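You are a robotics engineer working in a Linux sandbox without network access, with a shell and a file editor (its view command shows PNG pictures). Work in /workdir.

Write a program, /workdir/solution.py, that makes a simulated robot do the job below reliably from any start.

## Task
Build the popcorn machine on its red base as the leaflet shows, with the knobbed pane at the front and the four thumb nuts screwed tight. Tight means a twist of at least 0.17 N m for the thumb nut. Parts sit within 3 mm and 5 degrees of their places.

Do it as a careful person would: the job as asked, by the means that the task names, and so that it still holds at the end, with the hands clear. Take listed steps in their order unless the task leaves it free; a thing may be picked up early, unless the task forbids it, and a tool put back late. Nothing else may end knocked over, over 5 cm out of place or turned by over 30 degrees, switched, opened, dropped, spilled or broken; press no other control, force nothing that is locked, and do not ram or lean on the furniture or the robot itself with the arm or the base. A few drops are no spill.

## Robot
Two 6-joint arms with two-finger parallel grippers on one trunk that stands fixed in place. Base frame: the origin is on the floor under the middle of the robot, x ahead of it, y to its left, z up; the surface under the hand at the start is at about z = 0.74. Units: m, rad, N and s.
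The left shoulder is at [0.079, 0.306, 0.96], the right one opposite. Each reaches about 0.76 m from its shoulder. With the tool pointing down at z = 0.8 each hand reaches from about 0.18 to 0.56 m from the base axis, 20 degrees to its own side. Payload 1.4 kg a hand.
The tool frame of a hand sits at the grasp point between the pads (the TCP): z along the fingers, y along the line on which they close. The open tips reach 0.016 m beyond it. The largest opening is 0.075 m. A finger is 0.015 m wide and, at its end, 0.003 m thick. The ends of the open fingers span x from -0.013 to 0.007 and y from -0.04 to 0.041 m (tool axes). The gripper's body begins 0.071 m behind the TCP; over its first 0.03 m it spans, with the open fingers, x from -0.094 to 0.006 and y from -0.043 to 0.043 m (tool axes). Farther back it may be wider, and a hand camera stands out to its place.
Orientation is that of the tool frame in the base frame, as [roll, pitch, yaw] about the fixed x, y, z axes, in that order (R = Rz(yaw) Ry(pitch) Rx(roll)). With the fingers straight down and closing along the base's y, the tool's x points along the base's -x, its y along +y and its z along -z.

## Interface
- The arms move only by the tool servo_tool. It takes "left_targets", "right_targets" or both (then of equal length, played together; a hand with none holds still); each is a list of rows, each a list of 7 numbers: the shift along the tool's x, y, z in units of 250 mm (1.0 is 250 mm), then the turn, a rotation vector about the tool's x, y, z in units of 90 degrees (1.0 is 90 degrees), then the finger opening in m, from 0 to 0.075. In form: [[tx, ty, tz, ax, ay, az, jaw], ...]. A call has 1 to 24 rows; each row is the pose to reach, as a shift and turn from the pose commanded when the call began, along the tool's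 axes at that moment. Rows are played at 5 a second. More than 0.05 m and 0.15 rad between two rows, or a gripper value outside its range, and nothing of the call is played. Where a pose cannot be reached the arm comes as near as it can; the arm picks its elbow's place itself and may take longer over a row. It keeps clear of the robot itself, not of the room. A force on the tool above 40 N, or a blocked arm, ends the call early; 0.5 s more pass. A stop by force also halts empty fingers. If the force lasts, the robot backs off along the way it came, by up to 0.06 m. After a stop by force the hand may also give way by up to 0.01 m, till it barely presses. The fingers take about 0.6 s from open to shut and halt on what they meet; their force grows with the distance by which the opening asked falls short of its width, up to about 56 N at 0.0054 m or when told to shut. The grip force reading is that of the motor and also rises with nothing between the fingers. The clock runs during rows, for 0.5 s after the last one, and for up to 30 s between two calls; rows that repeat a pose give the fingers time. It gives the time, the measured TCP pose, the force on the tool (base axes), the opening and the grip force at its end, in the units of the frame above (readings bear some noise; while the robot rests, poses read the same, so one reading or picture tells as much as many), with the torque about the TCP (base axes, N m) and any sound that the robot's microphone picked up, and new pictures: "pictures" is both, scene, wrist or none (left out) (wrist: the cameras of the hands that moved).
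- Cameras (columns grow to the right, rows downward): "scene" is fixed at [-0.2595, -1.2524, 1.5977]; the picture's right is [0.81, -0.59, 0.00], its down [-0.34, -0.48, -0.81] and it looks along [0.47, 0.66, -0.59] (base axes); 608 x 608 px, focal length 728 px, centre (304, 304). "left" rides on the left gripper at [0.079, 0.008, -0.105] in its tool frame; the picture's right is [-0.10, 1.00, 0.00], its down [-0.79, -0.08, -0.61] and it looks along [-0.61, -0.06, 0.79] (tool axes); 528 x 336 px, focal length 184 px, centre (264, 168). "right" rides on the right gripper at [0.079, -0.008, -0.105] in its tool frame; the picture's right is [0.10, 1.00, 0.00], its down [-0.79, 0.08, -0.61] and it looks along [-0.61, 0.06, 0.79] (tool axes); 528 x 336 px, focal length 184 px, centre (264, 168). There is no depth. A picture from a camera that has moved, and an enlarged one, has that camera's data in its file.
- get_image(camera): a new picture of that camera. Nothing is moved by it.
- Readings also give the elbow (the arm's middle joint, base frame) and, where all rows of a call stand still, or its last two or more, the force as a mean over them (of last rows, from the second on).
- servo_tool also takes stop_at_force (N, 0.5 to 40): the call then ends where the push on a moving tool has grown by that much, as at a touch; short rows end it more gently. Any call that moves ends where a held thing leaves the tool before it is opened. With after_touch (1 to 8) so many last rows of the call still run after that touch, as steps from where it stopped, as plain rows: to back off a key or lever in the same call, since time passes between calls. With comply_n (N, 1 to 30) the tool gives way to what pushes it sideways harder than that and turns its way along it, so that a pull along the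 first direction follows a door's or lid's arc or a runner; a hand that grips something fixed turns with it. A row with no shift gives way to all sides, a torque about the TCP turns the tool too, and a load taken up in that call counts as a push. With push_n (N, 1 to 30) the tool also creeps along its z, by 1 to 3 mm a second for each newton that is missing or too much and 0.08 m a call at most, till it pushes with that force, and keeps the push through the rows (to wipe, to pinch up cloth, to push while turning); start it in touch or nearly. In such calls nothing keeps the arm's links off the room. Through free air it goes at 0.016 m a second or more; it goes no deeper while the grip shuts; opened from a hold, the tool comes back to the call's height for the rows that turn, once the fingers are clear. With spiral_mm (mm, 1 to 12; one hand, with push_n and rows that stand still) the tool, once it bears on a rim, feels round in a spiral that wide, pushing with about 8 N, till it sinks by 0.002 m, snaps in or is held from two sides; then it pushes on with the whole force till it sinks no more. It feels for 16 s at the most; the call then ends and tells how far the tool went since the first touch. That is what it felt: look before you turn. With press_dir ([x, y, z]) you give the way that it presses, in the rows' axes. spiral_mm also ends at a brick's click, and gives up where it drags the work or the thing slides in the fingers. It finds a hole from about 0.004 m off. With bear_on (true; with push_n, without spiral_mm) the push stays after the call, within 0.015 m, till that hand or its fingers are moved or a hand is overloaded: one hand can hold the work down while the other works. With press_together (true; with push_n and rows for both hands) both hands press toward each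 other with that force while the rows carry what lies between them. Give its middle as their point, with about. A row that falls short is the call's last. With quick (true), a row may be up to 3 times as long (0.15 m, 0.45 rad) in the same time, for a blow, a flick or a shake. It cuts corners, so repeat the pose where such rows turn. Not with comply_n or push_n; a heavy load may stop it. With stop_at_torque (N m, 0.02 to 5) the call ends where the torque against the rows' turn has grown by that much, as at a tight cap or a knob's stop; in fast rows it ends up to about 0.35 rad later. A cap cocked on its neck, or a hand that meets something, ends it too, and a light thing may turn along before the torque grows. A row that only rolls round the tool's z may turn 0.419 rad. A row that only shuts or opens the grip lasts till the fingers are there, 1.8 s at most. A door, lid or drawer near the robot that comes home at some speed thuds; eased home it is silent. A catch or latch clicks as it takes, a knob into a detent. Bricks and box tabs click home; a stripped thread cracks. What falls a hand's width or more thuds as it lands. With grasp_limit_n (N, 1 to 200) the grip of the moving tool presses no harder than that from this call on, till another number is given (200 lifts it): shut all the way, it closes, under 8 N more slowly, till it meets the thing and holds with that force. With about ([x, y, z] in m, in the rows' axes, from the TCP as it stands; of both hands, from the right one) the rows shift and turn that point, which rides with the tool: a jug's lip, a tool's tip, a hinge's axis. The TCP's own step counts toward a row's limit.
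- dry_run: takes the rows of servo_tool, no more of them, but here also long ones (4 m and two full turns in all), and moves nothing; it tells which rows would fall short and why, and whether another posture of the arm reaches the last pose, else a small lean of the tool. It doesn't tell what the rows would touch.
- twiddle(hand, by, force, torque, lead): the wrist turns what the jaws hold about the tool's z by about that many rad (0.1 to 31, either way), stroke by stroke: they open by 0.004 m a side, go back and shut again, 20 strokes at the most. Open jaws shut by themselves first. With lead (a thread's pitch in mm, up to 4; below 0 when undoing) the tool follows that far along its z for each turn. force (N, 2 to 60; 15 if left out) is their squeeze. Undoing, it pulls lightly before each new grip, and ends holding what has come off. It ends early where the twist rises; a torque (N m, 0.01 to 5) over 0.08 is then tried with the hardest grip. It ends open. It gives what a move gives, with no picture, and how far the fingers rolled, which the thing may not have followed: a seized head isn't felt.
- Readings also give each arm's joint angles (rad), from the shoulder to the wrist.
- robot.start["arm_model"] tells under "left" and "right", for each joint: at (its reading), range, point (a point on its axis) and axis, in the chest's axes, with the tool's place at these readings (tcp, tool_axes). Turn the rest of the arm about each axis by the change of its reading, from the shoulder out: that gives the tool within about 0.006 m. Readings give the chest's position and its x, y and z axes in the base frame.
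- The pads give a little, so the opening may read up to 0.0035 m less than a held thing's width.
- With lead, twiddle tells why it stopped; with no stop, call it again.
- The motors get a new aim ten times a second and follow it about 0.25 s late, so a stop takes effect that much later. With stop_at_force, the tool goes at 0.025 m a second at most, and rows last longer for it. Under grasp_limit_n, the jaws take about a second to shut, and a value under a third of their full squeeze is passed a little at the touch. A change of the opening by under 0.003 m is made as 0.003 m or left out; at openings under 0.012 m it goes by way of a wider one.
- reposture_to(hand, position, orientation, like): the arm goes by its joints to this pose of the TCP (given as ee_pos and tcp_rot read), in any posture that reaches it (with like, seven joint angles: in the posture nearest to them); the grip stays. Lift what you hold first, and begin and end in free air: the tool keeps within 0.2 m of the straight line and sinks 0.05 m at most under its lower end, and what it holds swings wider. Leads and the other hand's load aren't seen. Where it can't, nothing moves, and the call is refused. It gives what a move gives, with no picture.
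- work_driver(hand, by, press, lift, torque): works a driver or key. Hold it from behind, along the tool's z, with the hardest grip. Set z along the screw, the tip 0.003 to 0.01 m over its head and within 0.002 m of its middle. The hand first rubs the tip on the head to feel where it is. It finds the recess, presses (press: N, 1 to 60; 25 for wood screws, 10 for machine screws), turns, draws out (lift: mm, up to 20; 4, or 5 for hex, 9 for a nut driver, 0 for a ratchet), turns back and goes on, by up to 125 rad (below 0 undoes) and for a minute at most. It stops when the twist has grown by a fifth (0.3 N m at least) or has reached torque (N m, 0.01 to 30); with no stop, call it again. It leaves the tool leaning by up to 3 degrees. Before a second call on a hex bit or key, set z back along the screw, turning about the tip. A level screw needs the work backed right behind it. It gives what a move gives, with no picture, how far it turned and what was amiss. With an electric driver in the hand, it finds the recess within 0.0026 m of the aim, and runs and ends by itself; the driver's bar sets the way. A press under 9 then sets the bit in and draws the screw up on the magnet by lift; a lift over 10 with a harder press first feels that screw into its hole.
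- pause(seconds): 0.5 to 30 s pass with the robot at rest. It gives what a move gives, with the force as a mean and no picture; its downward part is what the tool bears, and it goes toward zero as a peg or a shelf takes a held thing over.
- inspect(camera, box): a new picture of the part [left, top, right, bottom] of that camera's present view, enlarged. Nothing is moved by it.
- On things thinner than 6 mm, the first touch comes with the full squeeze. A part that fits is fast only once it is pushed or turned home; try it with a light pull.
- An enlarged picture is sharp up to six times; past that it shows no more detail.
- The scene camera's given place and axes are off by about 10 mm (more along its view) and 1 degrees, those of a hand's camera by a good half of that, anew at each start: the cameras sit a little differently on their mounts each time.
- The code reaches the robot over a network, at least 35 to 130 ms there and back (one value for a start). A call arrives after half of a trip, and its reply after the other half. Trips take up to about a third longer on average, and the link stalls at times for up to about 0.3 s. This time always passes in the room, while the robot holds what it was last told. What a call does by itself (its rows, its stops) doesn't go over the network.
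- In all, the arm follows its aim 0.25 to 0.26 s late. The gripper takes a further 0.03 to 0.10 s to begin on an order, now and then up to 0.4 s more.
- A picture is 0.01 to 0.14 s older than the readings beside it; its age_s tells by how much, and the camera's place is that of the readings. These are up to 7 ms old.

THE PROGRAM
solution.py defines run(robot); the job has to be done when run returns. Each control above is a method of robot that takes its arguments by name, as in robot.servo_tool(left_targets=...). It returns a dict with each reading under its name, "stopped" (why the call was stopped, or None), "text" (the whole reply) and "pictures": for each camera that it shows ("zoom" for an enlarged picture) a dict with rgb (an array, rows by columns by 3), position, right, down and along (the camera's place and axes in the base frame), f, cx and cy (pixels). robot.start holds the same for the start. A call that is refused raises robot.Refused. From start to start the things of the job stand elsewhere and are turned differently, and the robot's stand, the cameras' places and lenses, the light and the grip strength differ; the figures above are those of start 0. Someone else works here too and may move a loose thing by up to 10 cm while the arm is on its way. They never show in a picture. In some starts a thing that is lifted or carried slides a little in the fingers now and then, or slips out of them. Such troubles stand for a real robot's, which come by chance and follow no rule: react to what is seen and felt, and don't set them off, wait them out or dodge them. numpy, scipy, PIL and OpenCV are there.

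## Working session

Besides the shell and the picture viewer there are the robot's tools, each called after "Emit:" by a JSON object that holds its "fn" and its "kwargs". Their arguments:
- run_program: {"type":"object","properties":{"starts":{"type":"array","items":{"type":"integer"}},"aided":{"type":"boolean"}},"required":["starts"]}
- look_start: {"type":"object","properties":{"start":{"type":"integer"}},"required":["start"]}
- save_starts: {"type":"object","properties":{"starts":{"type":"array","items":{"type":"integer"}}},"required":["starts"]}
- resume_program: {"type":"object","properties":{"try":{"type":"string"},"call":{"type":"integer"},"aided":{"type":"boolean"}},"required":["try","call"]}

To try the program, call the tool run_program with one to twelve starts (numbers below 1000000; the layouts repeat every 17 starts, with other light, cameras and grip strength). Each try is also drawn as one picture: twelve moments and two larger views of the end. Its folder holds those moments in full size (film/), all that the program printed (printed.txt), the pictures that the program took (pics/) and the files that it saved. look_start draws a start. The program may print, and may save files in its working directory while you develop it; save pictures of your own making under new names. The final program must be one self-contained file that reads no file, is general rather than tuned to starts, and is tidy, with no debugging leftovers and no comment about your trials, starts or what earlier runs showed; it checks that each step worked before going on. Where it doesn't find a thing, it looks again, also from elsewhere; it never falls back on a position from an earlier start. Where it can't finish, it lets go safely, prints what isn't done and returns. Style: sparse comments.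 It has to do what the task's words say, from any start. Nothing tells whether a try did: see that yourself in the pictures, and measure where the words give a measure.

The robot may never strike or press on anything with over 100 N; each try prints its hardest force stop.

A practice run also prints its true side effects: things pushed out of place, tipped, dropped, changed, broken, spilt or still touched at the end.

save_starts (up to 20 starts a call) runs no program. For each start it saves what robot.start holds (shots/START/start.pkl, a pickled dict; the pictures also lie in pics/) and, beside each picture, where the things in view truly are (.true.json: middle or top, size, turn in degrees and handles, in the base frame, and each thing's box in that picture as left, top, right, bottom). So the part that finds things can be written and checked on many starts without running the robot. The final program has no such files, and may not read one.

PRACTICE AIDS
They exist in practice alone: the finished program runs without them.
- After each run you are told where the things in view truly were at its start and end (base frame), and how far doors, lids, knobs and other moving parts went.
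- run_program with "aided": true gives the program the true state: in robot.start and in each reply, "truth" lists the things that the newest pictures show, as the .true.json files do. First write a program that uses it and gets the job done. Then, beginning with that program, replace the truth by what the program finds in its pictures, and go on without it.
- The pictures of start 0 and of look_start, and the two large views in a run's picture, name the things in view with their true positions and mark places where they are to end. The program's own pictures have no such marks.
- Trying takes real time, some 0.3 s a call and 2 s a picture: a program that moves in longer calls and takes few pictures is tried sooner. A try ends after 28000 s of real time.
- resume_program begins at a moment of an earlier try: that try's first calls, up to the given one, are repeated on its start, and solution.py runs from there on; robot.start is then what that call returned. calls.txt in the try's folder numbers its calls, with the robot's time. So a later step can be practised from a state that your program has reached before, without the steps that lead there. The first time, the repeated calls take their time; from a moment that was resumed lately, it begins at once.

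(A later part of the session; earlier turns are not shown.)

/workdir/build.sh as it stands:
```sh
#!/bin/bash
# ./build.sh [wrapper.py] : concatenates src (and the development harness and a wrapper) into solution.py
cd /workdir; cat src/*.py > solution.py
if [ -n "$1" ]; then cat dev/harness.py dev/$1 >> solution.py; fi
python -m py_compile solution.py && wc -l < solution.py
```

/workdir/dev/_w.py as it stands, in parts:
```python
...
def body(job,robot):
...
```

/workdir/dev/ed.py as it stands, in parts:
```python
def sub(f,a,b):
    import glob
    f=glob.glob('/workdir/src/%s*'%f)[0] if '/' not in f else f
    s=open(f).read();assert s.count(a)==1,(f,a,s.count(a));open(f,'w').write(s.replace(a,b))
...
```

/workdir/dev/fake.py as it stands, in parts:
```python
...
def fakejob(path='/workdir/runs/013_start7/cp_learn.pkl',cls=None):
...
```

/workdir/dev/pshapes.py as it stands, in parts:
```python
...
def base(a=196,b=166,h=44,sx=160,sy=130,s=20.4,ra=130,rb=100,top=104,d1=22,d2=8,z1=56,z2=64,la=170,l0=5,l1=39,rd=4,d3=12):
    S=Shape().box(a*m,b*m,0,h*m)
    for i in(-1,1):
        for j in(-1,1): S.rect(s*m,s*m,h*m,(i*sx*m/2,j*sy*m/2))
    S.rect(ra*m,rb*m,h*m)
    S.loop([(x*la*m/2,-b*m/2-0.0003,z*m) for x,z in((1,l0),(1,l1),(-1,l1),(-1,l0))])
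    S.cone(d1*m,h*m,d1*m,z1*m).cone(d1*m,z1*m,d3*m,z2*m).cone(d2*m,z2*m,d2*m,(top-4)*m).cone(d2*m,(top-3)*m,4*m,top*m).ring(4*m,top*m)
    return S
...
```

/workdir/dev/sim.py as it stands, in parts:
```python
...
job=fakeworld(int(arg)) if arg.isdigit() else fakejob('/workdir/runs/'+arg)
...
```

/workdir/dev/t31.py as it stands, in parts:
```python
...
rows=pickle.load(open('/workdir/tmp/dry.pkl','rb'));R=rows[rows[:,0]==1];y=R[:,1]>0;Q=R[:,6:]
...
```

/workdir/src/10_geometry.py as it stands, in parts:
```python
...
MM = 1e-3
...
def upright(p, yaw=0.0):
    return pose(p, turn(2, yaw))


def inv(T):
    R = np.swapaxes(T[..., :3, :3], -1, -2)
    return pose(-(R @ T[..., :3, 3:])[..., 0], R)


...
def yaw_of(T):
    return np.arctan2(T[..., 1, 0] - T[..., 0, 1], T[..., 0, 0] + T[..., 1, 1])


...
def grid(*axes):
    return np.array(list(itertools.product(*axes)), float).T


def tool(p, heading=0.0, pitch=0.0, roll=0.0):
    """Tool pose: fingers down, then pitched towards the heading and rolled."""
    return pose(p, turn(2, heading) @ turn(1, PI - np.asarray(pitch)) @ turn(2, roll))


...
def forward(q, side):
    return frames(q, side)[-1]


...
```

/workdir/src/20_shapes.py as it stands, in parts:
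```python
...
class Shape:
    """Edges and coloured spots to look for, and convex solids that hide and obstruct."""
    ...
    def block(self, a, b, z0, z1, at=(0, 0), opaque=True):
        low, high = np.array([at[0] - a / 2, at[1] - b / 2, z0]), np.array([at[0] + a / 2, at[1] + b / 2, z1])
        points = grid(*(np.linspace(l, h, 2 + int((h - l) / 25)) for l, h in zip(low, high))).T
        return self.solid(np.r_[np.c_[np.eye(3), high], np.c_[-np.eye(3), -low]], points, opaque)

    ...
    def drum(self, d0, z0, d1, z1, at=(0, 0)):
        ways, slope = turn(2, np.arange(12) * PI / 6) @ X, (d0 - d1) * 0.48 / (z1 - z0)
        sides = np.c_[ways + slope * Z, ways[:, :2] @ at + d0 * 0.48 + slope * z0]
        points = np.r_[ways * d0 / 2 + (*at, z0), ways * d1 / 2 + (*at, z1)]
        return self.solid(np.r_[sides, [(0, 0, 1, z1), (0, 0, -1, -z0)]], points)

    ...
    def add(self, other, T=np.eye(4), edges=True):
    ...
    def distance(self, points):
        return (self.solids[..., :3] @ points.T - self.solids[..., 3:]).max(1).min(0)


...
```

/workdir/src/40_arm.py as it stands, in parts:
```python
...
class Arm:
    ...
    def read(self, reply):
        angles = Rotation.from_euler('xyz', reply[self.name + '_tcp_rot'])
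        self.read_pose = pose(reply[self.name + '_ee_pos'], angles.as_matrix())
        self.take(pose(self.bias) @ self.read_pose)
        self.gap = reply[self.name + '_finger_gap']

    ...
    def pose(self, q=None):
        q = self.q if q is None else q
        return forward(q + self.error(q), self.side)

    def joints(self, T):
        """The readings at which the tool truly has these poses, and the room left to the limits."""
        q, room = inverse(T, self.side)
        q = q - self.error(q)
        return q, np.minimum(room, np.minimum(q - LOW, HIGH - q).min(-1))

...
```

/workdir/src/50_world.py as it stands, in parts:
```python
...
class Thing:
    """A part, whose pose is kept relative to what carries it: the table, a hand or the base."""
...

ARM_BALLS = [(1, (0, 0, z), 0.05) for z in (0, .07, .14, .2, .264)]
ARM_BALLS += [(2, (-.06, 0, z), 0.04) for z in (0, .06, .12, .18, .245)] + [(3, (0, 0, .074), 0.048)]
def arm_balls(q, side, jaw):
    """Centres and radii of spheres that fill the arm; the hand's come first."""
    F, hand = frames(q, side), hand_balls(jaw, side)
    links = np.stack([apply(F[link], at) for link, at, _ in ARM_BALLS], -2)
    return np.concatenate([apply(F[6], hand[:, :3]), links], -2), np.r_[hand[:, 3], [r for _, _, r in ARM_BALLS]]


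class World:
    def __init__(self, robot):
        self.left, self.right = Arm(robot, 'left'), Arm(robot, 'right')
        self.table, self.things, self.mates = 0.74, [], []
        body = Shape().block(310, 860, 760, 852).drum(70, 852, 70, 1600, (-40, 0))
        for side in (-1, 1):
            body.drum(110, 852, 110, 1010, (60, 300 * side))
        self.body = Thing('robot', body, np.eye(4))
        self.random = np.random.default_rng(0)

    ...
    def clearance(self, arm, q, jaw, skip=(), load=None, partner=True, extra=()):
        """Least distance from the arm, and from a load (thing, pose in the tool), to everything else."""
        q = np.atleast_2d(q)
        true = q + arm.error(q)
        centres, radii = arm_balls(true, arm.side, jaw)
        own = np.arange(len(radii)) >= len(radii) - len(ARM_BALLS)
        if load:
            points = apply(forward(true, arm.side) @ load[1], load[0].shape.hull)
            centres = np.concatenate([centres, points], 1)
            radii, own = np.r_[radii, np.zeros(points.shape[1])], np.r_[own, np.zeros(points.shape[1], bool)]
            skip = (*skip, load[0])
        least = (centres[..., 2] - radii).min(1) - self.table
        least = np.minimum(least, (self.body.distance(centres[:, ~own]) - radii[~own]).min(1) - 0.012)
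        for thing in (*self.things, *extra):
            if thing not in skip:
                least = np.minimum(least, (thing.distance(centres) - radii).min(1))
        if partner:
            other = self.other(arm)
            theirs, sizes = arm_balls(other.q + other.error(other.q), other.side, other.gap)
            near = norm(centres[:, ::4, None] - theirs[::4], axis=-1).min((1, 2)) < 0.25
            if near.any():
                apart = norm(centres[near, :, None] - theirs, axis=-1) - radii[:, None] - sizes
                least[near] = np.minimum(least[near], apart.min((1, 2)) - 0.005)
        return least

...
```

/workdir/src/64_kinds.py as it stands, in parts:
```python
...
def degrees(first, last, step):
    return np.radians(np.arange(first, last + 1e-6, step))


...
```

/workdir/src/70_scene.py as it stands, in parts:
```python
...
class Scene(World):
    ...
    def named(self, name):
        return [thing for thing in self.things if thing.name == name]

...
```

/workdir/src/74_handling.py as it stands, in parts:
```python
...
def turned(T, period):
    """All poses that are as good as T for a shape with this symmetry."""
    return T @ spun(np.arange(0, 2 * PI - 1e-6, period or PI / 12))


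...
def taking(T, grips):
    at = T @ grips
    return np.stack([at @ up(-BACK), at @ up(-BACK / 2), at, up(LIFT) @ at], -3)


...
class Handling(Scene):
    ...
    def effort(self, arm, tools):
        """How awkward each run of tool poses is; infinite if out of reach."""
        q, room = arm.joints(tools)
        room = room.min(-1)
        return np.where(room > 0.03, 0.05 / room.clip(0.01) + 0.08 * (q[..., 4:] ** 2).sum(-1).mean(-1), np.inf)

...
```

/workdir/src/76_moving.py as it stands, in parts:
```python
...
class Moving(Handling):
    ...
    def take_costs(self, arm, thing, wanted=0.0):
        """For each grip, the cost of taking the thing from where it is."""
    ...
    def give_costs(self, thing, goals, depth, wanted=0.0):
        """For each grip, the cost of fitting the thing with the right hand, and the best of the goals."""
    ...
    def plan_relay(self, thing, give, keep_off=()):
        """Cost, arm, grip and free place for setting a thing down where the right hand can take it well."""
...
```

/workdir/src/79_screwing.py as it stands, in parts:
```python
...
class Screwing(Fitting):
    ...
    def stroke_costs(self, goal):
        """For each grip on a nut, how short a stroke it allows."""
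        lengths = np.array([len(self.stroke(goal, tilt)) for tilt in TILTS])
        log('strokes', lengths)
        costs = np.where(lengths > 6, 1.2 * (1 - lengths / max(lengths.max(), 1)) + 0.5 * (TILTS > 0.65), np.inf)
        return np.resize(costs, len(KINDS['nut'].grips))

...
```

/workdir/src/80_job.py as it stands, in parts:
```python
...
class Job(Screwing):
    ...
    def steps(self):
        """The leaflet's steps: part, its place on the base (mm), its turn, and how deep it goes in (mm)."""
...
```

```bash
cd /workdir && cat dev/fake.py dev/t22.py && cat > dev/t37.py <<'E'
src=open('/workdir/dev/sim.py').read().split("for k,step in enumerate(job.steps())")[0]
import sys;sys.argv=['x','029_start20/cp_drag.pkl','14'];exec(src)
for k,step in enumerate(job.steps()):
    if k<done: continue
    if k<14:
        t=min((t for t in job.named(step[0]) if not t.fitted),key=lambda t:t.pose()[0,3]);t.carrier=job.base;t.local=t.goal=upright(np.array(step[1])*MM,step[2]);t.fitted=True;continue
    break
goal=upright(np.array(step[1])*MM,0)
print(job.base.pose()[:3,3],yaw_of(job.base.pose()))
for nut in job.named('nut'):
    dis=job.stroke_costs(goal);print(nut.pose()[:3,3]*1000,dis[:8])
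    ideal,_=job.give_costs(nut,turned(goal,0),.009,dis);print(np.isfinite(ideal).sum(),ideal.min(),(ideal+dis).min(),[job.take_costs(a,nut).min() for a in(job.left,job.right)])
    print(job.plan_relay(nut,ideal+dis) is None)
E
python dev/t37.py
```

```text
exec(open('/workdir/dev/load.py').read())
import time,types
def log(*a): pass
def fakejob(path='/workdir/runs/013_start7/cp_learn.pkl',cls=None):
    n,things,arms,rest,start=pickle.load(open(path,'rb'));robot=types.SimpleNamespace(start=start);job=(cls or Job)(robot);vars(job).update(rest)
    for d in things:
        t=Thing(d['name'],None,None);vars(t).update(d);job.things.append(t)
        if d['shape'] is None: t.kind=KINDS[t.name];t.shape=t.kind.shape
        else: t.kind=None;t.shape=Shape();vars(t.shape).update(d['shape'])
    def deref(c): return c and(getattr(job,c[1]) if c[0]=='arm' else job.things[c[1]])
    for t in job.things: t.carrier=deref(t.carrier)
    for k,d in arms.items(): a=getattr(job,k);vars(a).update(d);a.held=deref(a.held)
    job.base=job.named('base')[0];return job
from lay import layout
NAMES={'popcorn machine base':'base','steel pan':'pan','heater ring':'heater','popping pot':'pot','brass stirrer':'stirrer','popping pot lid':'lid','corner post':'post','serving pane':'knobbed pane','machine roof':'roof','popcorn sign':'sign','kernel cup':'cup'}
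def fakeworld(k):
    job=fakejob();job.things=[];job.table=.74
    for a in(job.left,job.right): a.offset=a.offset*0
    for t in layout(k):
        n=NAMES.get(t['name'],t['name']);c=t['centre'];yaw=np.radians(t['yaw'])
        if n=='sign':
            R=upright((c[0],c[1],.74),yaw)
            for (name,rack,_,slots),T in zip(RACKS,(R,upright((c[0]+.1,c[1]+.155,.74),yaw))):
                job.things.append(Thing(name,rack,T))
                for kind,at in slots: job.add(kind,T@pose(np.array(at)*MM))
            job.table_edge=c[0]-.138
        elif n in KINDS and 'pane' not in n and n!='post': job.add(n,upright((c[0],c[1],.74+KINDS[n].floor+.002*(n=='roof')),yaw))
    job.base=job.named('base')[0];return job
def loadfit(run,k):
    f=sorted(glob.glob('/workdir/runs/%s*/fits/*_%s.pkl'%(run,k)))[0];d=pickle.load(open(f,'rb'));name,T,prior,score,pics=d[:5];views=[]
    shape=KINDS[name[:-2]].shape if name[:-2] in KINDS else KINDS['base'].shape
    for rgb,fo,c,PT,tl,jaw,grey,sc in pics:
        p=Picture.__new__(Picture);p.rgb,p.f,p.centre,p.T,p.tool,p.jaw=rgb,fo,c,PT,tl,jaw;p.size=np.array(rgb.shape[1::-1]);p.smooth=cv2.GaussianBlur(rgb.astype(np.float32),(0,0),.7);p.arm=types.SimpleNamespace(grey=grey)
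        scr=[]
        for so,op,ST,g in sc:
            s=Shape();s.solids,s.opaque=so,op;scr.append((s,ST,g))
        views.append((shape,p,scr))
    return name,T,prior,score,views
exec(open('/workdir/dev/fake.py').read())
np.set_printoptions(precision=1)
def plan(job,thing,goals,depth):
    take=job.take_costs(job.right,thing);give,goal=job.give_costs(thing,goals,depth*MM,take);cost=(take+give).min();how='d'
    if cost>1.6:
        ideal,_=job.give_costs(thing,goals,depth*MM)
        p=job.plan_passes(thing,take,ideal) if thing.kind.passable else job.plan_relay(thing,ideal)
        if p and p[0]<cost+.6: cost=p[0];how='p%d'%len(p[2]) if thing.kind.passable else 'r'+p[1].name[0]
    thing.carrier,thing.local=job.base,goals[0]
    return '%s %s%.1f'%(thing.name[:4],how+':',cost)
for k in map(int,sys.argv[1:]):
    job=fakeworld(k);out=[];t0=time.time()
    for name,z,d in (('pan',-4,58.5),('heater',-1.5,56),('pot',20.5,34),('stirrer',23.5,31),('lid',64.5,4)):
        thing=job.named(name)[0];out.append(plan(job,thing,turned(pose((0,0,z*MM)),thing.shape.period),d))
    try:
        for _ in range(3):
            if job.misplacement(job.base.pose())>=1:
                g,path,way=job.plan_drag();job.base.put(path[-1]);out.append('DRAG %.0f mis %.1f'%(norm(path[-1,:3,3]-path[0,:3,3])*1000,job.misplacement(path[-1])))
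    except Trouble as e: out.append(str(e))
    posts=sorted(job.named('post'),key=lambda t:t.pose()[0,3]);nar=sorted(job.named('narrow pane'),key=lambda t:t.pose()[0,3])
    S=sorted(SOCKETS,key=lambda s:-norm(apply(job.base.pose(),np.r_[s,0]*MM)-shoulder(-1)))
    for thing,at,yaw,depth in [(p,(*s,-27),0,27) for p,s in zip(posts,S)]+[(nar[0],(80,0,0),PI/2,130),(nar[1],(-80,0,0),PI/2,130),(job.named('wide pane')[0],(0,65,0),0,130),(job.named('knobbed pane')[0],(0,-65,0),0,130),(job.named('roof')[0],(0,0,130),0,17),(job.named('sign')[0],(0,-10,143),0,15)]:
        out.append(plan(job,thing,turned(upright(np.array(at)*MM,yaw),thing.shape.period),depth))
    print(k,' '.join(out),'t%.0f'%(time.time()-t0),flush=True)
[ 0.4 -0.2  0.8] -1.7831082395992583
    strokes [ 3  2  0  0 19 21 21  2]
[270.7  28.7 737.8] [inf inf inf inf 0.1 0.  0.5 inf]
72 0.5394401737900915 0.5394401737900915 [np.float64(0.44195493462056673), np.float64(0.4328442585611698)]
    relay nut right 1.63 [ 212.  -693.7  737.7] [ 0.   0.  19.5] [ 0.   0.2 -1. ]
False
    strokes [ 3  2  0  0 19 21 21  2]
[222.   67.2 737.7] [inf inf inf inf 0.1 0.  0.5 inf]
72 0.5394401737900915 0.5394401737900915 [np.float64(inf), np.float64(inf)]
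True
    strokes [ 3  2  0  0 19 21 21  2]
[279.8 127.1 737.7] [inf inf inf inf 0.1 0.  0.5 inf]
72 0.5394401737900915 0.5394401737900915 [np.float64(0.6450339527290285), np.float64(0.560625177589932)]
    relay nut right 1.77 [ 441.8 -497.5  737.7] [ 0.   0.  19.5] [-0.1  0.2 -1. ]
False
    strokes [ 3  2  0  0 19 21 21  2]
[ 483.4 -369.8  737.7] [inf inf inf inf 0.1 0.  0.5 inf]
72 0.5394401737900915 0.5394401737900915 [np.float64(inf), np.float64(0.42120556008526805)]
    relay nut right 1.63 [ 438.1 -504.1  737.7] [ 0.   0.  19.5] [ 0.1  0.2 -1. ]
False
```

```bash
cd /workdir && cat >> dev/t37.py <<'E'
nut=job.named('nut')[1];kind=nut.kind
for t in job.things: print(t.name,(t.pose()[:3,3]*1000).round(),round(t.distance(nut.pose()[None,:3,3]+[0,0,.01])[0]*1000))
runs=taking(nut.pose(),kind.grips)
for a in(job.left,job.right):
    e=job.effort(a,runs);print(a.name,np.isfinite(e).sum())
    ok=np.isfinite(e);q=a.joints(runs[ok,:3])[0];c=job.clearance(a,q.reshape(-1,6),kind.opening,partner=False).reshape(-1,3);print(np.sort(c.min(1))[-5:]*1000)
E
python dev/t37.py | tail -32; cat src/20_shapes.py | sed -n 1,244p
```

```text
[ 483.4 -369.8  737.7] [inf inf inf inf 0.1 0.  0.5 inf]
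72 0.5394401737900915 0.5394401737900915 [np.float64(inf), np.float64(0.42120556008526805)]
    relay nut right 1.63 [ 438.1 -504.1  737.7] [ 0.   0.  19.5] [ 0.1  0.2 -1. ]
False
base [ 385. -156.  787.] 151
pane rack [326.  47. 738.] 86
sign [326.  47. 751.] 103
knobbed pane [ 322. -143.  787.] 173
narrow pane [402. -78. 787.] 184
narrow pane [ 368. -234.  787.] 304
wide pane [ 449. -170.  787.] 294
post rack [426. 201. 737.] 144
post [ 305. -221.  760.] 286
post [338. -64. 760.] 162
post [ 432. -248.  760.] 365
post [466. -92. 760.] 278
leaflet [ 653. -533.  738.] 548
roof [ 385. -156.  917.] 224
pan [ 385. -156.  783.] 201
pot [ 385. -156.  808.] 223
lid [ 385. -156.  852.] 238
heater [ 385. -156.  786.] 245
cup [ 344. -494.  738.] 537
stirrer [ 385. -156.  812.] 249
nut [271.  29. 738.] 45
nut [222.  67. 738.] -4
nut [280. 127. 738.] 66
nut [ 483. -370.  738.] 497
left 113
[-8.3 -8.3 -6.3 -5.6 -2.3]
right 111
[-11.  -10.2  -8.3  -6.3  -1.8]
# ---------------------------------------------------------------- shapes (sizes in mm)

class Shape:
    """Edges and coloured spots to look for, and convex solids that hide and obstruct."""

    def __init__(self, period=0.0):
        self.period = period
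        self.lines = np.zeros((0, 2, 3))
        self.cones = np.zeros((0, 6))
        self.spots = np.zeros((0, 4))
        self.solids = np.zeros((0, 14, 4))
        self.opaque = np.zeros(0, bool)
        self.hull = np.zeros((0, 3))

    def path(self, points, closed=False):
        points = np.asarray(points, float) * MM
        pairs = np.stack([points, np.roll(points, -1, 0)], 1)
        self.lines = np.concatenate([self.lines, pairs if closed else pairs[:-1]])
        return self

    def rect(self, a, b, z, at=(0, 0)):
        return self.path(np.c_[CORNERS * (a / 2, b / 2) + at, [z] * 4], True)

    def ring(self, d, z, at=(0, 0)):
        return self.path(turn(2, np.arange(48) * PI / 24) @ (d * 0.5007, 0, z) + (*at, 0), True)

    def solid(self, planes, points, opaque=True):
        planes = np.resize(np.asarray(planes, float), (14, 4)) * (1, 1, 1, MM)
        self.solids = np.concatenate([self.solids, [planes / norm(planes[:, :3], axis=1, keepdims=True)]])
        self.opaque = np.append(self.opaque, opaque)
        self.hull = np.concatenate([self.hull, np.asarray(points) * MM])
        return self

    def block(self, a, b, z0, z1, at=(0, 0), opaque=True):
        low, high = np.array([at[0] - a / 2, at[1] - b / 2, z0]), np.array([at[0] + a / 2, at[1] + b / 2, z1])
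        points = grid(*(np.linspace(l, h, 2 + int((h - l) / 25)) for l, h in zip(low, high))).T
        return self.solid(np.r_[np.c_[np.eye(3), high], np.c_[-np.eye(3), -low]], points, opaque)

    def box(self, a, b, z0, z1, at=(0, 0)):
        for x, y in CORNERS * (a / 2, b / 2) + at:
            self.path([(x, y, z0), (x, y, z1)])
        return self.block(a, b, z0, z1, at).rect(a, b, z0, at).rect(a, b, z1, at)

    def outline(self, d0, z0, d1, z1, at=(0, 0)):
        self.cones = np.r_[self.cones, [np.array([*at, d0 / 2, z0, d1 / 2, z1]) * MM]]
        return self

    def drum(self, d0, z0, d1, z1, at=(0, 0)):
        ways, slope = turn(2, np.arange(12) * PI / 6) @ X, (d0 - d1) * 0.48 / (z1 - z0)
        sides = np.c_[ways + slope * Z, ways[:, :2] @ at + d0 * 0.48 + slope * z0]
        points = np.r_[ways * d0 / 2 + (*at, z0), ways * d1 / 2 + (*at, z1)]
        return self.solid(np.r_[sides, [(0, 0, 1, z1), (0, 0, -1, -z0)]], points)

    def cone(self, d0, z0, d1, z1, at=(0, 0)):
        return self.outline(d0, z0, d1, z1, at).drum(d0, z0, d1, z1, at)

    def tube(self, d, wall, z0, z1):
        stave = Shape().block(wall * 0.5, (d - wall) * 0.2, z0, z1 - 0.3, (d / 2 - wall * 0.62, 0))
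        for k in range(16):
            self.add(stave, upright((0, 0, 0), k * PI / 8))
        return self

    def paint(self, colour, points):
        points = np.reshape(points, (-1, 3)) * MM
        self.spots = np.r_[self.spots, np.c_[points, [COLOURS.index(colour)] * len(points)]]
        return self

    def add(self, other, T=np.eye(4), edges=True):
        normals = other.solids[..., :3] @ T[:3, :3].T
        solids = np.concatenate([normals, other.solids[..., 3:] + normals @ T[:3, 3:]], -1)
        self.solids, self.opaque = np.r_[self.solids, solids], np.r_[self.opaque, other.opaque]
        self.hull = np.r_[self.hull, apply(T, other.hull)]
        if edges:
            cones = other.cones + np.array([0, 0, 0, 1, 0, 1]) * T[2, 3]
            cones[:, :2] = cones[:, :2] @ T[:2, :2].T + T[:2, 3]
            self.cones, self.lines = np.r_[self.cones, cones], np.r_[self.lines, apply(T, other.lines)]
            self.spots = np.r_[self.spots, np.c_[apply(T, other.spots[:, :3]), other.spots[:, 3]]]
        return self

    def segments(self, eye):
        x, y, r0, z0, r1, z1 = self.cones.T
        ratio = (r0 + (r1 - r0) * (eye[2] - z0) / (z1 - z0)) / np.hypot(eye[0] - x, eye[1] - y)
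        out = [self.lines]
        for way in (-1, 1):
            a = np.arctan2(eye[1] - y, eye[0] - x) + way * np.arccos(np.clip(ratio, -1, 1))
            ends = [np.c_[x + r * np.cos(a), y + r * np.sin(a), z] for r, z in ((r0, z0), (r1, z1))]
            out.append(np.stack([ends[0], np.where(abs(ratio)[:, None] < 1, ends[1], ends[0])], 1))
        return np.concatenate(out)

    def hides(self, points, eye, grow):
        solids = self.solids[self.opaque]
        room = solids[..., 3:] + grow - solids[..., :3] @ points.T
        rate = solids[..., :3] @ (eye - points).T
        reach = room / np.where(abs(rate) < 1e-9, 1e-9, rate)
        enter, leave = np.where(rate <= -1e-9, reach, 0).max(1), np.where(rate > -1e-9, reach, 1).min(1)
        return (np.maximum(enter, 0) < np.minimum(leave, 1)).any(0)

    def distance(self, points):
        return (self.solids[..., :3] @ points.T - self.solids[..., 3:]).max(1).min(0)


COLOURS = ('red', 'gold', 'black', 'cream', 'steel')
SOCKETS = CORNERS * (80, 65)
BASE_TOP = 0.05


def circle(d, z, count=8, at=(0, 0)):
    return turn(2, np.arange(count) * 2 * PI / count) @ (d / 2, 0, z) + (*at, 0)


def base_shape(a=196, b=166, socket=20.4, ra=130.3, rb=100.3, top=54.5, boss=21.7, z1=12.3, z2=19.5, d3=12, pin=7.8, la=170.9, l0=40, l1=5.1):
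    shape = Shape(PI).block(a, b, -50, -4).rect(a, b, 0).rect(ra, rb, 0)
    for (i, j), at in zip(CORNERS, SOCKETS):
        shape.rect(socket, socket, 0, at).path([(i * a / 2, j * b / 2, 0), (i * a / 2, j * b / 2, -44)])
        if i == j:
            shape.block(a, 33, -4, 0, (0, j * 66.5)).block(33, b, -4, 0, (i * 81.5, 0))
    shape.cone(boss, -2, boss, z1).cone(boss, z1, d3, z2).cone(pin, z2, pin, top - 4).cone(pin, top - 3, 4, top)
    shape.path([(-la / 2, -83.3, -l0), (-la / 2, -83.3, -l1), (la / 2, -83.3, -l1), (la / 2, -83.3, -l0)])

    return shape.paint('red', grid((-50, -17, 17, 50), (-66, 66), [0]).T).paint('red', grid((-82, 82), (-30, 0, 30), [0]).T)


def pan_shape(a=128, b=98, h=20, ia=122, ib=92, hole=25, floor=2.5):
    shape = Shape(PI).rect(a, b, h).rect(ia, ib, h).rect(a, b, 0).ring(hole, floor).block(a, b, 0, floor)
    for i, j in CORNERS:
        shape.path([(i * a / 2, j * b / 2, 0), (i * a / 2, j * b / 2, h)])
        if i == j:
            shape.block(3, b, 0, h, (i * (a - 3) / 2, 0)).block(a, 3, 0, h, (0, j * (b - 3) / 2))
    return shape.paint('steel', grid((-40, 40), (-25, 0, 25), [floor]).T)


def heater_shape(d=50, h=22, hole=23, coil=52):
    shape = Shape().drum(d, 0, d, h).outline(coil, 4, coil, 18).ring(d, h).ring(hole, h).ring(d, 0)
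    return shape.paint('black', circle(37, h))


def pot_shape(d=88, h=48, inner=82, hole=9, floor=3):
    shape = Shape().ring(d, h).ring(inner, h).ring(hole, floor).drum(d, 0, d, floor).outline(d, 5, d, h)
    return shape.tube(d, 3, 0, h).paint('steel', circle(50, floor)).paint('steel', circle(d, 30))


def stirrer_shape(d=18, h=34, bore=9, r=36, t=3, z0=1, z1=8):
    shape = Shape(2 * PI / 3).cone(d, 0, d, h).ring(d, h).ring(bore, h).paint('gold', circle(13.5, h, 6))
    blade = Shape().box(r - 9, t, z0, z1, ((r + 9) / 2, 0)).paint('gold', grid((15, 23, 31), [0], [z1]).T)
    for k in range(3):
        shape.add(blade, upright((0, 0, 0), k * 2 * PI / 3))
    return shape.paint('gold', circle(d, 18, 6))


def lid_shape(d=92, z=7, knob=21.5, h=31, z0=14, kt=18):
    shape = Shape().ring(d, z).drum(d, z - 2, d, z).drum(d, z, knob, z0).cone(knob, z0, knob, h - 2).ring(knob, z0).ring(kt, h)
    return shape.paint('black', circle(9, h, 6)).paint('black', circle(knob, 22, 6)).paint('steel', circle(70, z + 3))


def roof_shape(a=202, b=172, t=8, hole=8, cup=42, cy=36, ha=118, hb=16, hy=-10, h=28, sa=111, sb=5):
    shape = Shape(2 * PI).block(a, b, 0, t).ring(cup, t, (0, cy))
    for z, i in itertools.product((0, t), (-1, 1)):
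        shape.path([(i * a / 2, 9 - b / 2, z), (i * a / 2, b / 2 - 9, z)])
        shape.path([(9 - a / 2, i * b / 2, z), (a / 2 - 9, i * b / 2, z)])
    for at in SOCKETS:
        shape.ring(hole, t, at)
    shape.box(ha, hb, t, h, (0, hy)).rect(sa, sb, h, (0, hy)).paint('gold', grid((-45, -15, 15, 45), (hy - 5, hy + 5), [h]).T)
    return shape.paint('red', grid((-85, -45, 45, 85), (-75, -45, 45, 75), [t]).T)


def post_shape(a=20, h=157, groove=4.3, deep=5, top=174, stud=6):
    face = Shape()
    edge = [(a / 2, groove / 2), (a / 2, a / 2), (groove / 2, a / 2)]
    for x, y in edge:
        face.path([(x, y, 0), (x, y, h)])
    face.path([(*p, h) for p in [(a / 2 - deep, groove / 2)] + edge + [(groove / 2, a / 2 - deep)]])
    face.path([(*p, 0) for p in edge]).paint('gold', grid([a / 2], (-6, 6), (60, 100, 140)).T)
    shape = Shape(PI / 2).block(a, a, 0, h).cone(stud, h, stud, top - 2).ring(stud - 2, top)
    for k in range(4):
        shape.add(face, upright((0, 0, 0), k * PI / 2))
    return shape.paint('gold', circle(18, h, 4) @ turn(2, PI / 4))


def pane_shape(a, knob=False, t=3, h=129, strip=12):
    shape = Shape(2 * PI if knob else PI).box(a, t, h - strip, h).block(a, t, 0, h, opaque=False)
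    shape.path([(-a / 2, 0, h - strip), (-a / 2, 0, 0), (a / 2, 0, 0), (a / 2, 0, h - strip)])
    if knob:
        shape.block(16, 12, 55, 75, (0, -7.5))
    return shape.paint('red', grid(np.linspace(5 - a / 2, a / 2 - 5, 6), [0], [h - strip / 2]).T)


def sign_shape(a=110, t=4, h=62):
    return Shape(2 * PI).box(a, t, 0, h).paint('gold', grid((-45, -15, 15, 45), [0], [h - 4]).T)


def nut_shape(d=24.6, z0=4, z1=14.3, collar=17, h=17.8):
    shape = Shape().cone(d, z0, d, z1).ring(d, z0).ring(d, z1).cone(collar, 0, collar, z0).ring(collar, 0)
    return shape.drum(d, z1, 10, h - 0.5).paint('gold', circle(14, h - 1, 6)).paint('gold', circle(d, 9))


def cup_shape(d=40.5, h=42, inner=36, flange=53.2, f0=18.3, f1=21):
    shape = Shape().cone(d - 1, f1, d, h).ring(d, h).ring(inner, h).cone(flange, f0, flange, f1).ring(flange, f0).ring(flange, f1)
    return shape.drum(d - 3, 0, d - 1, f0).paint('cream', circle(38, h)).paint('cream', circle(d, 32))


def pane_rack(a=165, b=232, h=27, y=97):
    return Shape(2 * PI).box(a, b, 0, h, (0, y))


def post_rack(a=44, b=230, h=26, y=0):
    return Shape(PI).box(a, b, 0, h, (0, y))


def finger_edges(jaw, t0=1.1, t1=1.9, t2=3.46, t3=4.98, t4=5.74, t5=12, t6=19, x0=-6.7, x1=-18.65, x2=-29.3, x3=-45.3, g2=0.7, g3=1.75, xt=5.5):
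    shape = Shape()
    for way in (-1, 1):
        outer = [(xt, 0, 16), (xt, t0, 16), (7, t1, 13.5), (7, t2, 3), (7, t3, -5), (7, t4, -12), (7, t5, -28), (7, t6, -45)]
        inner = [(x0, 0, 16), (x1, 0, 3), (x2, g2, -8), (x3, g3, -25)]
        for points in [outer] + [inner] * (jaw > 0.015):
            shape.path(((np.array(points) + Y * jaw / 2 / MM) * (1, way, 1)) @ turn(1, 0.0235) + (1.0, 0, -0.3))
    return shape


def hand_solids(jaw):
    shape = Shape().block(100, 88, -86, -57, (-44, 0)).drum(60, -195, 60, -86, (-44, 0))
    for way in (-1, 1):
        inner = jaw / 2 / MM
        for slope, width in ((0.15, 4.2), (0.4, 1.0)):
            planes = [(1, 0, 0, 7), (0, 0, 1, 16), (0, 0, -1, 62), (-1, 0, 1, 22), (-1, 0, 0, 94),
                      (0, -way, 0, -inner), (0, way, slope, inner + width)]
            shape.solid(planes, [(0, way * inner, 0)])
    return shape


def hand_balls(jaw, side):
    """Spheres (x, y, z, radius) that fill the hand, in the tool frame."""
    balls = []
    for z, r in ((14.5, 1.5), (9, 2), (2, 2.5), (-7, 3.5), (-17, 5), (-29, 7.5), (-43, 10.5), (-55, 12)):
        back = max(z - 22 - max(0, -z - 25), -94) + r
        for x in np.linspace(7 - r, back, int((7 - r - back) / max(2 * r, 7)) + 2):
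            balls += [(x, way * (jaw / 2 / MM + r), z, r) for way in (-1, 1)]
    balls += [(x, y, -73, 20) for x in (-81, -56, -31, -7) for y in (-30, 0, 30)]
    balls += [(-44, 0, z, 36) for z in (-100, -130, -165)] + [(-84, 0, -92, 18)]
    rail = 50 + (75 - max(jaw / MM - 18, 0)) / 2
    balls += [(-52, y, -60, 9) for y in np.outer((-1, 1), np.linspace(45, rail, 4)).ravel()]
    balls += [(x, 8 * side, -106, 14) for x in (0, 20, 40, 60)] + [(87, 8 * side, -110, 29)]
    return np.array(balls) * MM
```

```bash
cd /workdir && cat > dev/t38.py <<'E'
exec(open('/workdir/dev/fake.py').read())
np.set_printoptions(precision=1,suppress=True)
import glob
seen_=set()
for f in sorted(glob.glob('runs/*/cp_learn.pkl'))[::-1]:
    k=int(f.split('start')[1].split('/')[0])%17
    if k in seen_: continue
    seen_.add(k)
    try: job=fakejob(f)
    except Exception as e: print(f,e);continue
    print(k,round(job.table_edge*1000),[((t.pose()[:2,3]*1000).round().tolist(),round(min(job.take_costs(a,t).min() for a in(job.left,job.right)),1)) for t in job.named('nut')+job.named('cup')])
job=fakejob('runs/029_start20/cp_drag.pkl');nut=job.named('nut')[1]
h,t=grid(degrees(0,345,15),degrees(-50,50,10));G=tool(.0195*Z,h,t)
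runs=taking(nut.pose(),G)
for a in(job.left,job.right):
    e=job.effort(a,runs);ok=np.isfinite(e);q=a.joints(runs[ok,:3])[0];c=job.clearance(a,q.reshape(-1,6),nut.kind.opening,partner=False).reshape(-1,3)
    o=np.argsort(-c.min(1))[:8];print(a.name,np.c_[np.degrees(h[ok][o]),np.degrees(t[ok][o]),c[o]*1000,e[ok][o]])
E
python dev/t38.py
```

```text
5 250 [([273.0, 63.0], np.float64(0.4)), ([279.0, 108.0], np.float64(0.4)), ([313.0, 172.0], np.float64(0.5)), ([312.0, 235.0], np.float64(0.5)), ([291.0, -32.0], np.float64(0.3))]
4 229 [([328.0, 8.0], np.float64(0.8)), ([287.0, 106.0], np.float64(0.4)), ([301.0, 160.0], np.float64(0.4)), ([336.0, -37.0], np.float64(0.5)), ([310.0, -181.0], np.float64(0.3))]
3 180 [([271.0, 29.0], np.float64(0.4)), ([222.0, 67.0], np.float64(inf)), ([280.0, 127.0], np.float64(0.7)), ([282.0, -47.0], np.float64(0.4)), ([234.0, -149.0], np.float64(0.3))]
2 189 [([253.0, 38.0], np.float64(0.4)), ([246.0, -33.0], np.float64(0.4)), ([211.0, -84.0], np.float64(inf)), ([268.0, 135.0], np.float64(0.4)), ([284.0, -147.0], np.float64(0.3))]
1 247 [([271.0, 204.0], np.float64(0.4)), ([270.0, 40.0], np.float64(0.4)), ([319.0, 67.0], np.float64(0.4)), ([328.0, 147.0], np.float64(0.5)), ([311.0, -44.0], np.float64(0.3))]
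0 207 [([248.0, 69.0], np.float64(0.4)), ([283.0, 169.0], np.float64(0.5)), ([248.0, -135.0], np.float64(0.4)), ([290.0, -47.0], np.float64(0.6)), ([246.0, -268.0], np.float64(0.4))]
7 293 [([357.0, 63.0], np.float64(0.5)), ([364.0, -10.0], np.float64(0.4)), ([328.0, 121.0], np.float64(0.4)), ([328.0, 188.0], np.float64(0.4)), ([339.0, -89.0], np.float64(0.3))]
left [[300.  -10.   16.9  12.5  -2.3   0.1]
 [ 60.  -20.   14.7  -0.6  -5.6   0.3]
 [300.  -20.   13.6  -0.7  -6.3   0.1]
 [285.  -30.    0.5  -3.2  -6.8   0.3]
 [ 75.  -30.   -0.7  -4.2  -7.7   0.6]
 [285.  -20.   -3.3  -5.8  -8.3   0.1]
 [ 45.  -20.   10.6  -0.5  -8.4   0.2]
 [ 75.  -20.   -4.3  -6.7  -9.1   0.9]]
right [[ 60.  -10.   16.   12.7  -1.8   0.2]
 [300.  -20.   13.6  -0.7  -6.3   1.6]
 [300.  -30.    7.4  -7.5  -9.2   1. ]
 [ 60.    0.    6.5   1.7 -10.2   0.1]
 [315.  -20.    3.1  -9.1 -10.5   0.4]
 [ 75.  -10.   -8.6  -9.8 -11.    0.2]
 [ 45.  -10.   23.5   7.3 -12.4   0.2]
 [ 30.  -10.   19.4  -0.2 -12.4   0.2]]
```

```bash
cd /workdir && cat dev/w_dry.py; ls runs/028*; grep -l "028" dev/t*.py; head -c 1500 runs/028*/log.txt
```

```text
def body(job,robot):
    rng=np.random.default_rng(1);R,L=job.right,job.left;out=[]
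    job.things=[Thing('unseen', Shape().block(700, 1800, 0, 190), pose((0.6, 0, job.table)))]
    for a in(L,R): job.rest(a)
    def ask(arm,q,tag):
        path=forward(np.linspace(arm.aim,q,13)[1:],arm.side)
        st=diff(inv(forward(arm.aim,arm.side))@path,np.eye(4));tab=np.c_[st[:,:3]/.25,st[:,3:]/(PI/2),[arm.jaw]*len(st)]
        try: r=robot.r.dry_run(**{arm.name+'_targets':tab.tolist()})
        except robot.Refused as e: r={'text':'REFUSED '+str(e)}
        out.append((tag,arm.aim.copy(),q,job.other(arm).q.copy(),r['text']))
    job.travel(R,inverse(tool((.33,-.3,1.0),0,.3),-1)[0]);n=0
    while n<260:
        p=np.array([rng.uniform(.15,.42),rng.uniform(-.7,.1),rng.uniform(.75,1.0)])
        T=tool(p,bearing(R,p)+rng.uniform(-1.5,1.5),rng.uniform(-.5,1.2),rng.uniform(-1,1)*rng.choice([0,2]));q,room=inverse(T,-1)
        if room<.03: continue
        c,r=arm_balls(q,-1,.03);g=(job.body.distance(c[:-11])-r[:-11]).min();s=ball_gap((c[:-11],r[:-11]),(c[-11:-3],r[-11:-3]))
        if min(g,s)>.07 or min(g,s)<-.02: continue
        ask(R,q,'body');n+=1
    job.rest(R);job.travel(L,inverse(tool((.38,.02,1.02),-.8,.9),1)[0]);L.grip(.004)
    job.travel(R,inverse(tool((.36,-.25,1.04),.6,.8),-1)[0]);R.grip(.02);n=0;mine=arm_balls(L.q,1,.004)
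    while n<220:
        p=L.pose()[:3,3]+rng.uniform(-.14,.14,3)
        T=tool(p,bearing(R,p)+rng.uniform(-1,1),rng.uniform(0,1.7),rng.uniform(-2,2));q,room=inverse(T,-1)
        if room<.05: continue
        g=[ball_gap(arm_balls(x,-1,.02),mine) for x in np.linspace(R.q,q,7)]
        if not -.015<g[-1]<.05 or min(g)<g[-1]: continue
        ask(R,q,'hand');n+=1
    pickle.dump(out,open('dry.pkl','wb'))
run=guarded(None,body)
calls.txt
dry.pkl
film
film.png
fits
log.txt
pics
printed.txt
solution.py
dev/t29.py
dev/t30.py
dev/t31.py
dev/t32.py
```

```bash
cd /workdir && cat dev/t31.py; cat > dev/t39.py <<'E'
exec(open('/workdir/dev/fake.py').read())
np.set_printoptions(precision=0,suppress=True,linewidth=200)
D=pickle.load(open(glob.glob('runs/028*/dry.pkl')[0],'rb'))
bar=Thing('bar',Shape().block(310,860,760,852),np.eye(4));rest=Shape().drum(70,852,70,1600,(-40,0))
for side in(-1,1): rest.drum(110,852,110,1010,(60,300*side))
rest=Thing('r',rest,np.eye(4));rows=[]
for tag,a,q,o,txt in D:
    if tag!='body': continue
    c,r=arm_balls(q,-1,.075);c,r=c[:-11],r[:-11];g=bar.distance(c)-r;g2=(rest.distance(c)-r).min();k=g.argmin()
    if g2<.03: continue
    rows.append((g.min()*1000,k,(inv(forward(q,-1))@np.r_[c[k],1])[:3]*1000,c[k]*1000,txt[:170].replace('\n',' ')))
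for r in sorted(rows,key=lambda r:r[0]):
    if -12<r[0]<22: print('%.0f'%r[0],*r[1:])
E
python dev/t39.py | cut -c1-230
```

```text
exec(open('/workdir/dev/fake.py').read())
from scipy.optimize import minimize
D=pickle.load(open('/workdir/runs/028_start0/dry.pkl','rb'));o=[d for d in D if d[0]=='hand'][0][3]
rows=pickle.load(open('/workdir/tmp/dry.pkl','rb'));R=rows[rows[:,0]==1];y=R[:,1]>0;Q=R[:,6:]
for jl,jr in((.075,.075),(.004,.075),(.075,.02),(.004,.02)):
  cl,rl=arm_balls(o,1,jl);C,r=arm_balls(Q,-1,jr);hb=hand_balls(.02,-1)
  grp=np.r_[np.where(hb[:,2]>-.025,0,np.where(hb[:,2]>-.06,1,np.where(hb[:,2]>-.08,2,np.where(hb[:,0]<-.02,3,4)))),[5]*5,[6]*5,7]
  G=norm(C[:,:,None]-cl,axis=-1)-r[:,None]-rl;G=np.array([[G[:,grp==a][:,:,grp==b].min((1,2)) for b in range(8)] for a in range(8)])*1000
  def gap(d): return (G-d[:,None,None]-d[None,:,None]).min((0,1))
  def loss(x): g=gap(x);return np.log1p(np.exp(np.where(y,g,-g).clip(-60,60)/2)).sum()+((x/10)**2).sum()*.3
  res=minimize(loss,np.zeros(8),method='Powell');g=gap(res.x);print(jl,jr,res.fun,res.x.round(),((g<0)!=y).sum(),g[y].max().round(),'plain',np.sort(gap(np.zeros(8))[y])[-4:].round())
-12 104 [  87.   -8. -110.] [ 107. -171.  869.] every row is in reach
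-11 87 [ -7.  30. -73.] [164.  42. 852.] right hand would fall short: row 12 (row 12: the arm would meet the robot's body; short by 0.023 m and 0.017 rad; no clear posture reaches the last pose from here)
-11 104 [  87.   -8. -110.] [ 173. -384.  827.] right hand would fall short: row 11, 12 (row 11: the arm would meet the robot's body; short by 0.007 m and 0.07 rad; no clear posture reaches the last pose from here; it 
-11 15 [ 5. 40.  2.] [ 147. -104.  841.] right hand would fall short: row 12 (row 12: the arm would meet the robot's body; short by 0.023 m and 0.035 rad; no clear posture reaches the last pose from here)
-10 104 [  87.   -8. -110.] [ 156. -241.  871.] every row is in reach
-9 65 [-72.  48. -43.] [146.  10. 853.] right hand would fall short: row 12 (row 12: the arm would meet the robot's body; short by 0.022 m and 0.105 rad; no clear posture reaches the last pose from here; it doe
-9 3 [-0. 39. 14.] [ 146. -214.  844.] right hand would fall short: row 11, 12 (row 11: the arm would meet the robot's body; short by 0.009 m and 0.07 rad; no clear posture reaches the last pose from here; it 
-8 99 [-52.  59. -60.] [ 156. -208.  837.] right hand would fall short: row 12 (row 12: the arm would meet the robot's body; short by 0.018 m and 0.105 rad; no clear posture reaches the last pose from here; it doe
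-7 1 [ 6. 39. 15.] [150.  14. 829.] right hand would fall short: row 12 (row 12: the arm would meet the robot's body; short by 0.018 m and 0.07 rad; no clear posture reaches the last pose from here)
-7 104 [  87.   -8. -110.] [ 177. -416.  777.] every row is in reach
-6 65 [-72.  48. -43.] [160. -45. 850.] right hand would fall short: row 12 (row 12: the arm would meet the robot's body; short by 0.013 m and 0.087 rad; no clear posture reaches the last pose from here; it doe
-4 104 [  87.   -8. -110.] [157. -83. 877.] every row is in reach
-1 104 [  87.   -8. -110.] [ 175. -448.  857.] every row is in reach
0 99 [-52.  59. -60.] [164.  -6. 839.] right hand would fall short: row 12 (row 12: the arm would meet the robot's body; short by 0.006 m and 0.035 rad; no clear posture reaches the last pose from here; it doe
0 104 [  87.   -8. -110.] [184.  82. 759.] every row is in reach
0 87 [ -7.  30. -73.] [171. -11. 865.] right hand would fall short: row 12 (row 12: the arm would meet the robot's body; short by 0.01 m and 0.0 rad; no clear posture reaches the last pose from here)
1 104 [  87.   -8. -110.] [ 182. -330.  864.] every row is in reach
1 104 [  87.   -8. -110.] [185.  70. 830.] right hand would fall short: row 12 (row 12: the arm would meet the robot's body; short by 0.004 m and 0.017 rad; no clear posture reaches the last pose from here; it doe
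3 104 [  87.   -8. -110.] [ 162. -197.  883.] every row is in reach
4 57 [ -3.  48. -43.] [ 169. -211.  855.] right hand would fall short: row 12 (row 12: the arm would meet the robot's body; short by 0.009 m and 0.052 rad; no clear posture reaches the last pose from here; it doe
4 104 [  87.   -8. -110.] [ 188. -271.  778.] every row is in reach
4 67 [ -5.  49. -55.] [171.  91. 837.] right hand would fall short: row 12 (row 12: the arm would meet the robot's body; short by 0.014 m and 0.035 rad; no clear posture reaches the last pose from here; it doe
5 63 [-55.  48. -43.] [ 169. -105.  857.] right hand would fall short: row 12 (row 12: the arm would meet the robot's body; short by 0.003 m and 0.017 rad; no clear posture reaches the last pose from here; it doe
5 104 [  87.   -8. -110.] [189. -89. 851.] every row is in reach
7 104 [  87.   -8. -110.] [ 191. -164.  828.] every row is in reach
7 66 [ -5. -49. -55.] [ 163. -446.  857.] every row is in reach
7 104 [  87.   -8. -110.] [ 191. -384.  784.] every row is in reach
9 104 [  87.   -8. -110.] [ 175. -461.  761.] every row is in reach
10 1 [ 6. 39. 14.] [ 166. -359.  836.] every row is in reach
10 57 [ -4.  48. -43.] [ 176. -345.  851.] right hand would fall short: row 12 (row 12: the arm would meet the robot's body; short by 0.005 m and 0.017 rad; no clear posture reaches the last pose from here; it doe
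11 104 [  87.   -8. -110.] [ 195. -395.  859.] every row is in reach
11 104 [  87.   -8. -110.] [  49. -454.  884.] every row is in reach
12 104 [  87.   -8. -110.] [ 180. -185.  884.] every row is in reach
13 104 [  87.   -8. -110.] [177. -72. 888.] every row is in reach
15 5 [-6. 39. 15.] [140. -82. 868.] every row is in reach
15 75 [-82.  49. -55.] [182.  -9. 775.] every row is in reach
15 45 [-34.  42. -17.] [ 171. -216.  864.] every row is in reach
15 104 [  87.   -8. -110.] [ 55.  -8. 896.] every row is in reach
16 104 [  87.   -8. -110.] [ 103. -464.  881.] every row is in reach
16 104 [  87.   -8. -110.] [ 140. -471.  870.] every row is in reach
16 35 [-26.  41.  -7.] [169. -82. 866.] every row is in reach
18 95 [-52. -59. -60.] [ 182. -336.  803.] every row is in reach
18 104 [  87.   -8. -110.] [ 194. -450.  742.] every row is in reach
18 0 [  5. -39.  15.] [ 175. -357.  855.] every row is in reach
19 104 [  87.   -8. -110.] [ 175. -272.  895.] every row is in reach
19 1 [ 6. 39. 15.] [145. 115. 873.] every row is in reach
20 104 [  87.   -8. -110.] [196. -53. 735.] every row is in reach
20 67 [ -5.  50. -55.] [187.  31. 829.] every row is in reach
20 99 [-52.  59. -60.] [ 184. -232.  813.] every row is in reach
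21 104 [  87.   -8. -110.] [ 205. -229.  832.] every row is in reach
21 1 [ 6. 39. 14.] [ 173. -361.  865.] every row is in reach
21 75 [-82.  50. -55.] [188. -51. 845.] every row is in reach
22 59 [-21.  48. -43.] [187.  30. 853.] every row is in reach
```

```bash
cd /workdir && cat dev/ed.py && cat > /tmp/e8.py <<'E'
exec(open('/workdir/dev/ed.py').read())
sub('50',"""        body = Shape().block(310, 860, 760, 852).drum(70, 852, 70, 1600, (-40, 0))
        for side in (-1, 1):
            body.drum(110, 852, 110, 1010, (60, 300 * side))
        self.body = Thing('robot', body, np.eye(4))
""","")
sub('50',"""        least = np.minimum(least, (self.body.distance(centres[:, ~own]) - radii[~own]).min(1) - 0.012)
""","""        for part in BODY:
            least = np.minimum(least, (part.distance(centres[:, ~own]) - (radii + 0.012 * (radii != CAMERA * MM))[~own]).min(1))
""")
sub('50',"""ARM_BALLS = [(1,""","""BODY = [Thing('crossbar', Shape().block(310, 860, 760, 852), np.eye(4)), Thing('mast', Shape().drum(70, 852, 70, 1600, (-40, 0)), np.eye(4))]
BODY += [Thing('shoulder', Shape().drum(110, 852, 110, 1010, (60, 300 * side)), np.eye(4)) for side in (-1, 1)]
ARM_BALLS = [(1,""")
sub('20',"[(87, 8 * side, -110, 29)]","[(87, 8 * side, -110, CAMERA)]")
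sub('20',"BASE_TOP = 0.05\n","BASE_TOP = 0.05\nCAMERA = 29\n")
E
python /tmp/e8.py; grep -n "\.body\b" src/*.py dev/harness.py; ./build.sh; python dev/t38.py | cut -c1-250 | sed 's/np.float64//g'
```

```text
def sub(f,a,b):
    import glob
    f=glob.glob('/workdir/src/%s*'%f)[0] if '/' not in f else f
    s=open(f).read();assert s.count(a)==1,(f,a,s.count(a));open(f,'w').write(s.replace(a,b))
def cut(f,a,b,new):
    """replace from the start of a up to the start of b"""
    import glob
    f=glob.glob('/workdir/src/%s*'%f)[0] if '/' not in f else f
    s=open(f).read();assert s.count(a)==1,(f,a,s.count(a));i=s.index(a);j=s.index(b,i+1) if b else len(s);open(f,'w').write(s[:i]+new+s[j:])
2141
5 250 [([273.0, 63.0], (0.4)), ([279.0, 108.0], (0.4)), ([313.0, 172.0], (0.5)), ([312.0, 235.0], (0.5)), ([291.0, -32.0], (0.3))]
4 229 [([328.0, 8.0], (0.8)), ([287.0, 106.0], (0.4)), ([301.0, 160.0], (0.4)), ([336.0, -37.0], (0.5)), ([310.0, -181.0], (0.3))]
3 180 [([271.0, 29.0], (0.4)), ([222.0, 67.0], (0.4)), ([280.0, 127.0], (0.7)), ([282.0, -47.0], (0.4)), ([234.0, -149.0], (0.3))]
2 189 [([253.0, 38.0], (0.4)), ([246.0, -33.0], (0.4)), ([211.0, -84.0], (0.5)), ([268.0, 135.0], (0.4)), ([284.0, -147.0], (0.3))]
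1 247 [([271.0, 204.0], (0.4)), ([270.0, 40.0], (0.4)), ([319.0, 67.0], (0.4)), ([328.0, 147.0], (0.5)), ([311.0, -44.0], (0.3))]
0 207 [([248.0, 69.0], (0.4)), ([283.0, 169.0], (0.5)), ([248.0, -135.0], (0.4)), ([290.0, -47.0], (0.6)), ([246.0, -268.0], (0.3))]
7 293 [([357.0, 63.0], (0.5)), ([364.0, -10.0], (0.4)), ([328.0, 121.0], (0.4)), ([328.0, 188.0], (0.4)), ([339.0, -89.0], (0.3))]
left [[300.    0.   13.7   7.3   3.3   0.1]
 [ 60.  -10.   17.2  12.7  -1.8   0.4]
 [300.  -10.   18.1  12.5  -2.3   0.1]
 [ 45.  -10.   23.5   7.3  -3.    0.3]
 [315.  -10.   22.3   3.8  -4.2   0.1]
 [ 60.  -20.   14.7  -0.6  -5.6   0.3]
 [ 60.    0.   13.1   6.5  -6.3   0.5]
 [300.  -20.   13.6  -0.7  -6.3   0.1]]
right [[ 60.    0.   13.1   6.5   3.4   0.1]
 [ 60.  -10.   17.2  12.7  -1.8   0.2]
 [ 45.  -10.   23.5   7.3  -3.    0.2]
 [315.  -10.   22.2   3.8  -4.2   0.4]
 [300.  -20.   13.6  -0.7  -6.3   1.6]
 [ 60.   10.   10.2  -1.4  -7.    0.1]
 [300.  -30.    7.4  -7.5  -9.2   1. ]
 [  0.  -10.   20.7   1.1  -9.8   0.2]]
```

```bash
cd /workdir && timeout 550 python dev/sim.py 029_start20/cp_drag.pkl 14 2>&1 | cut -c1-170 | head -60
```

```text
    strokes [ 3  2  0  0 19 21 21  2]
    direct nut inf
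    relay nut right 1.64 [ 288.6 -626.8  737.7] [ 0.   0.  19.5] [ 0.  0. -1.]
    direct nut 1.07
14 nut cpu 8 sim 151 pics 24 calls 58
    strokes [ 5  7 14 24 24 24 23 12]
    direct nut 0.95
15 nut cpu 5 sim 140 pics 20 calls 53
    strokes [ 6  7 24 24 24 24 23 13]
    direct nut 1.16
16 nut cpu 3 sim 137 pics 20 calls 53
    strokes [10 24 24 24 24 24 23 21]
    direct nut 0.94
17 nut cpu 4 sim 133 pics 20 calls 47
    direct cup 0.74
18 cup cpu 2 sim 37 pics 16 calls 15
    direct sign inf
    pass 2.3 [(24, array([ 330. ,   70. , 1006.7]), array([-43.,   0.,  56.]), array([ 0.6,  0. , -0.8]), array([28.7,  0. , 56. ]), array([-0.9,  0. , -0.5]))]
19 sign cpu 3 sim 81 pics 24 calls 48
```

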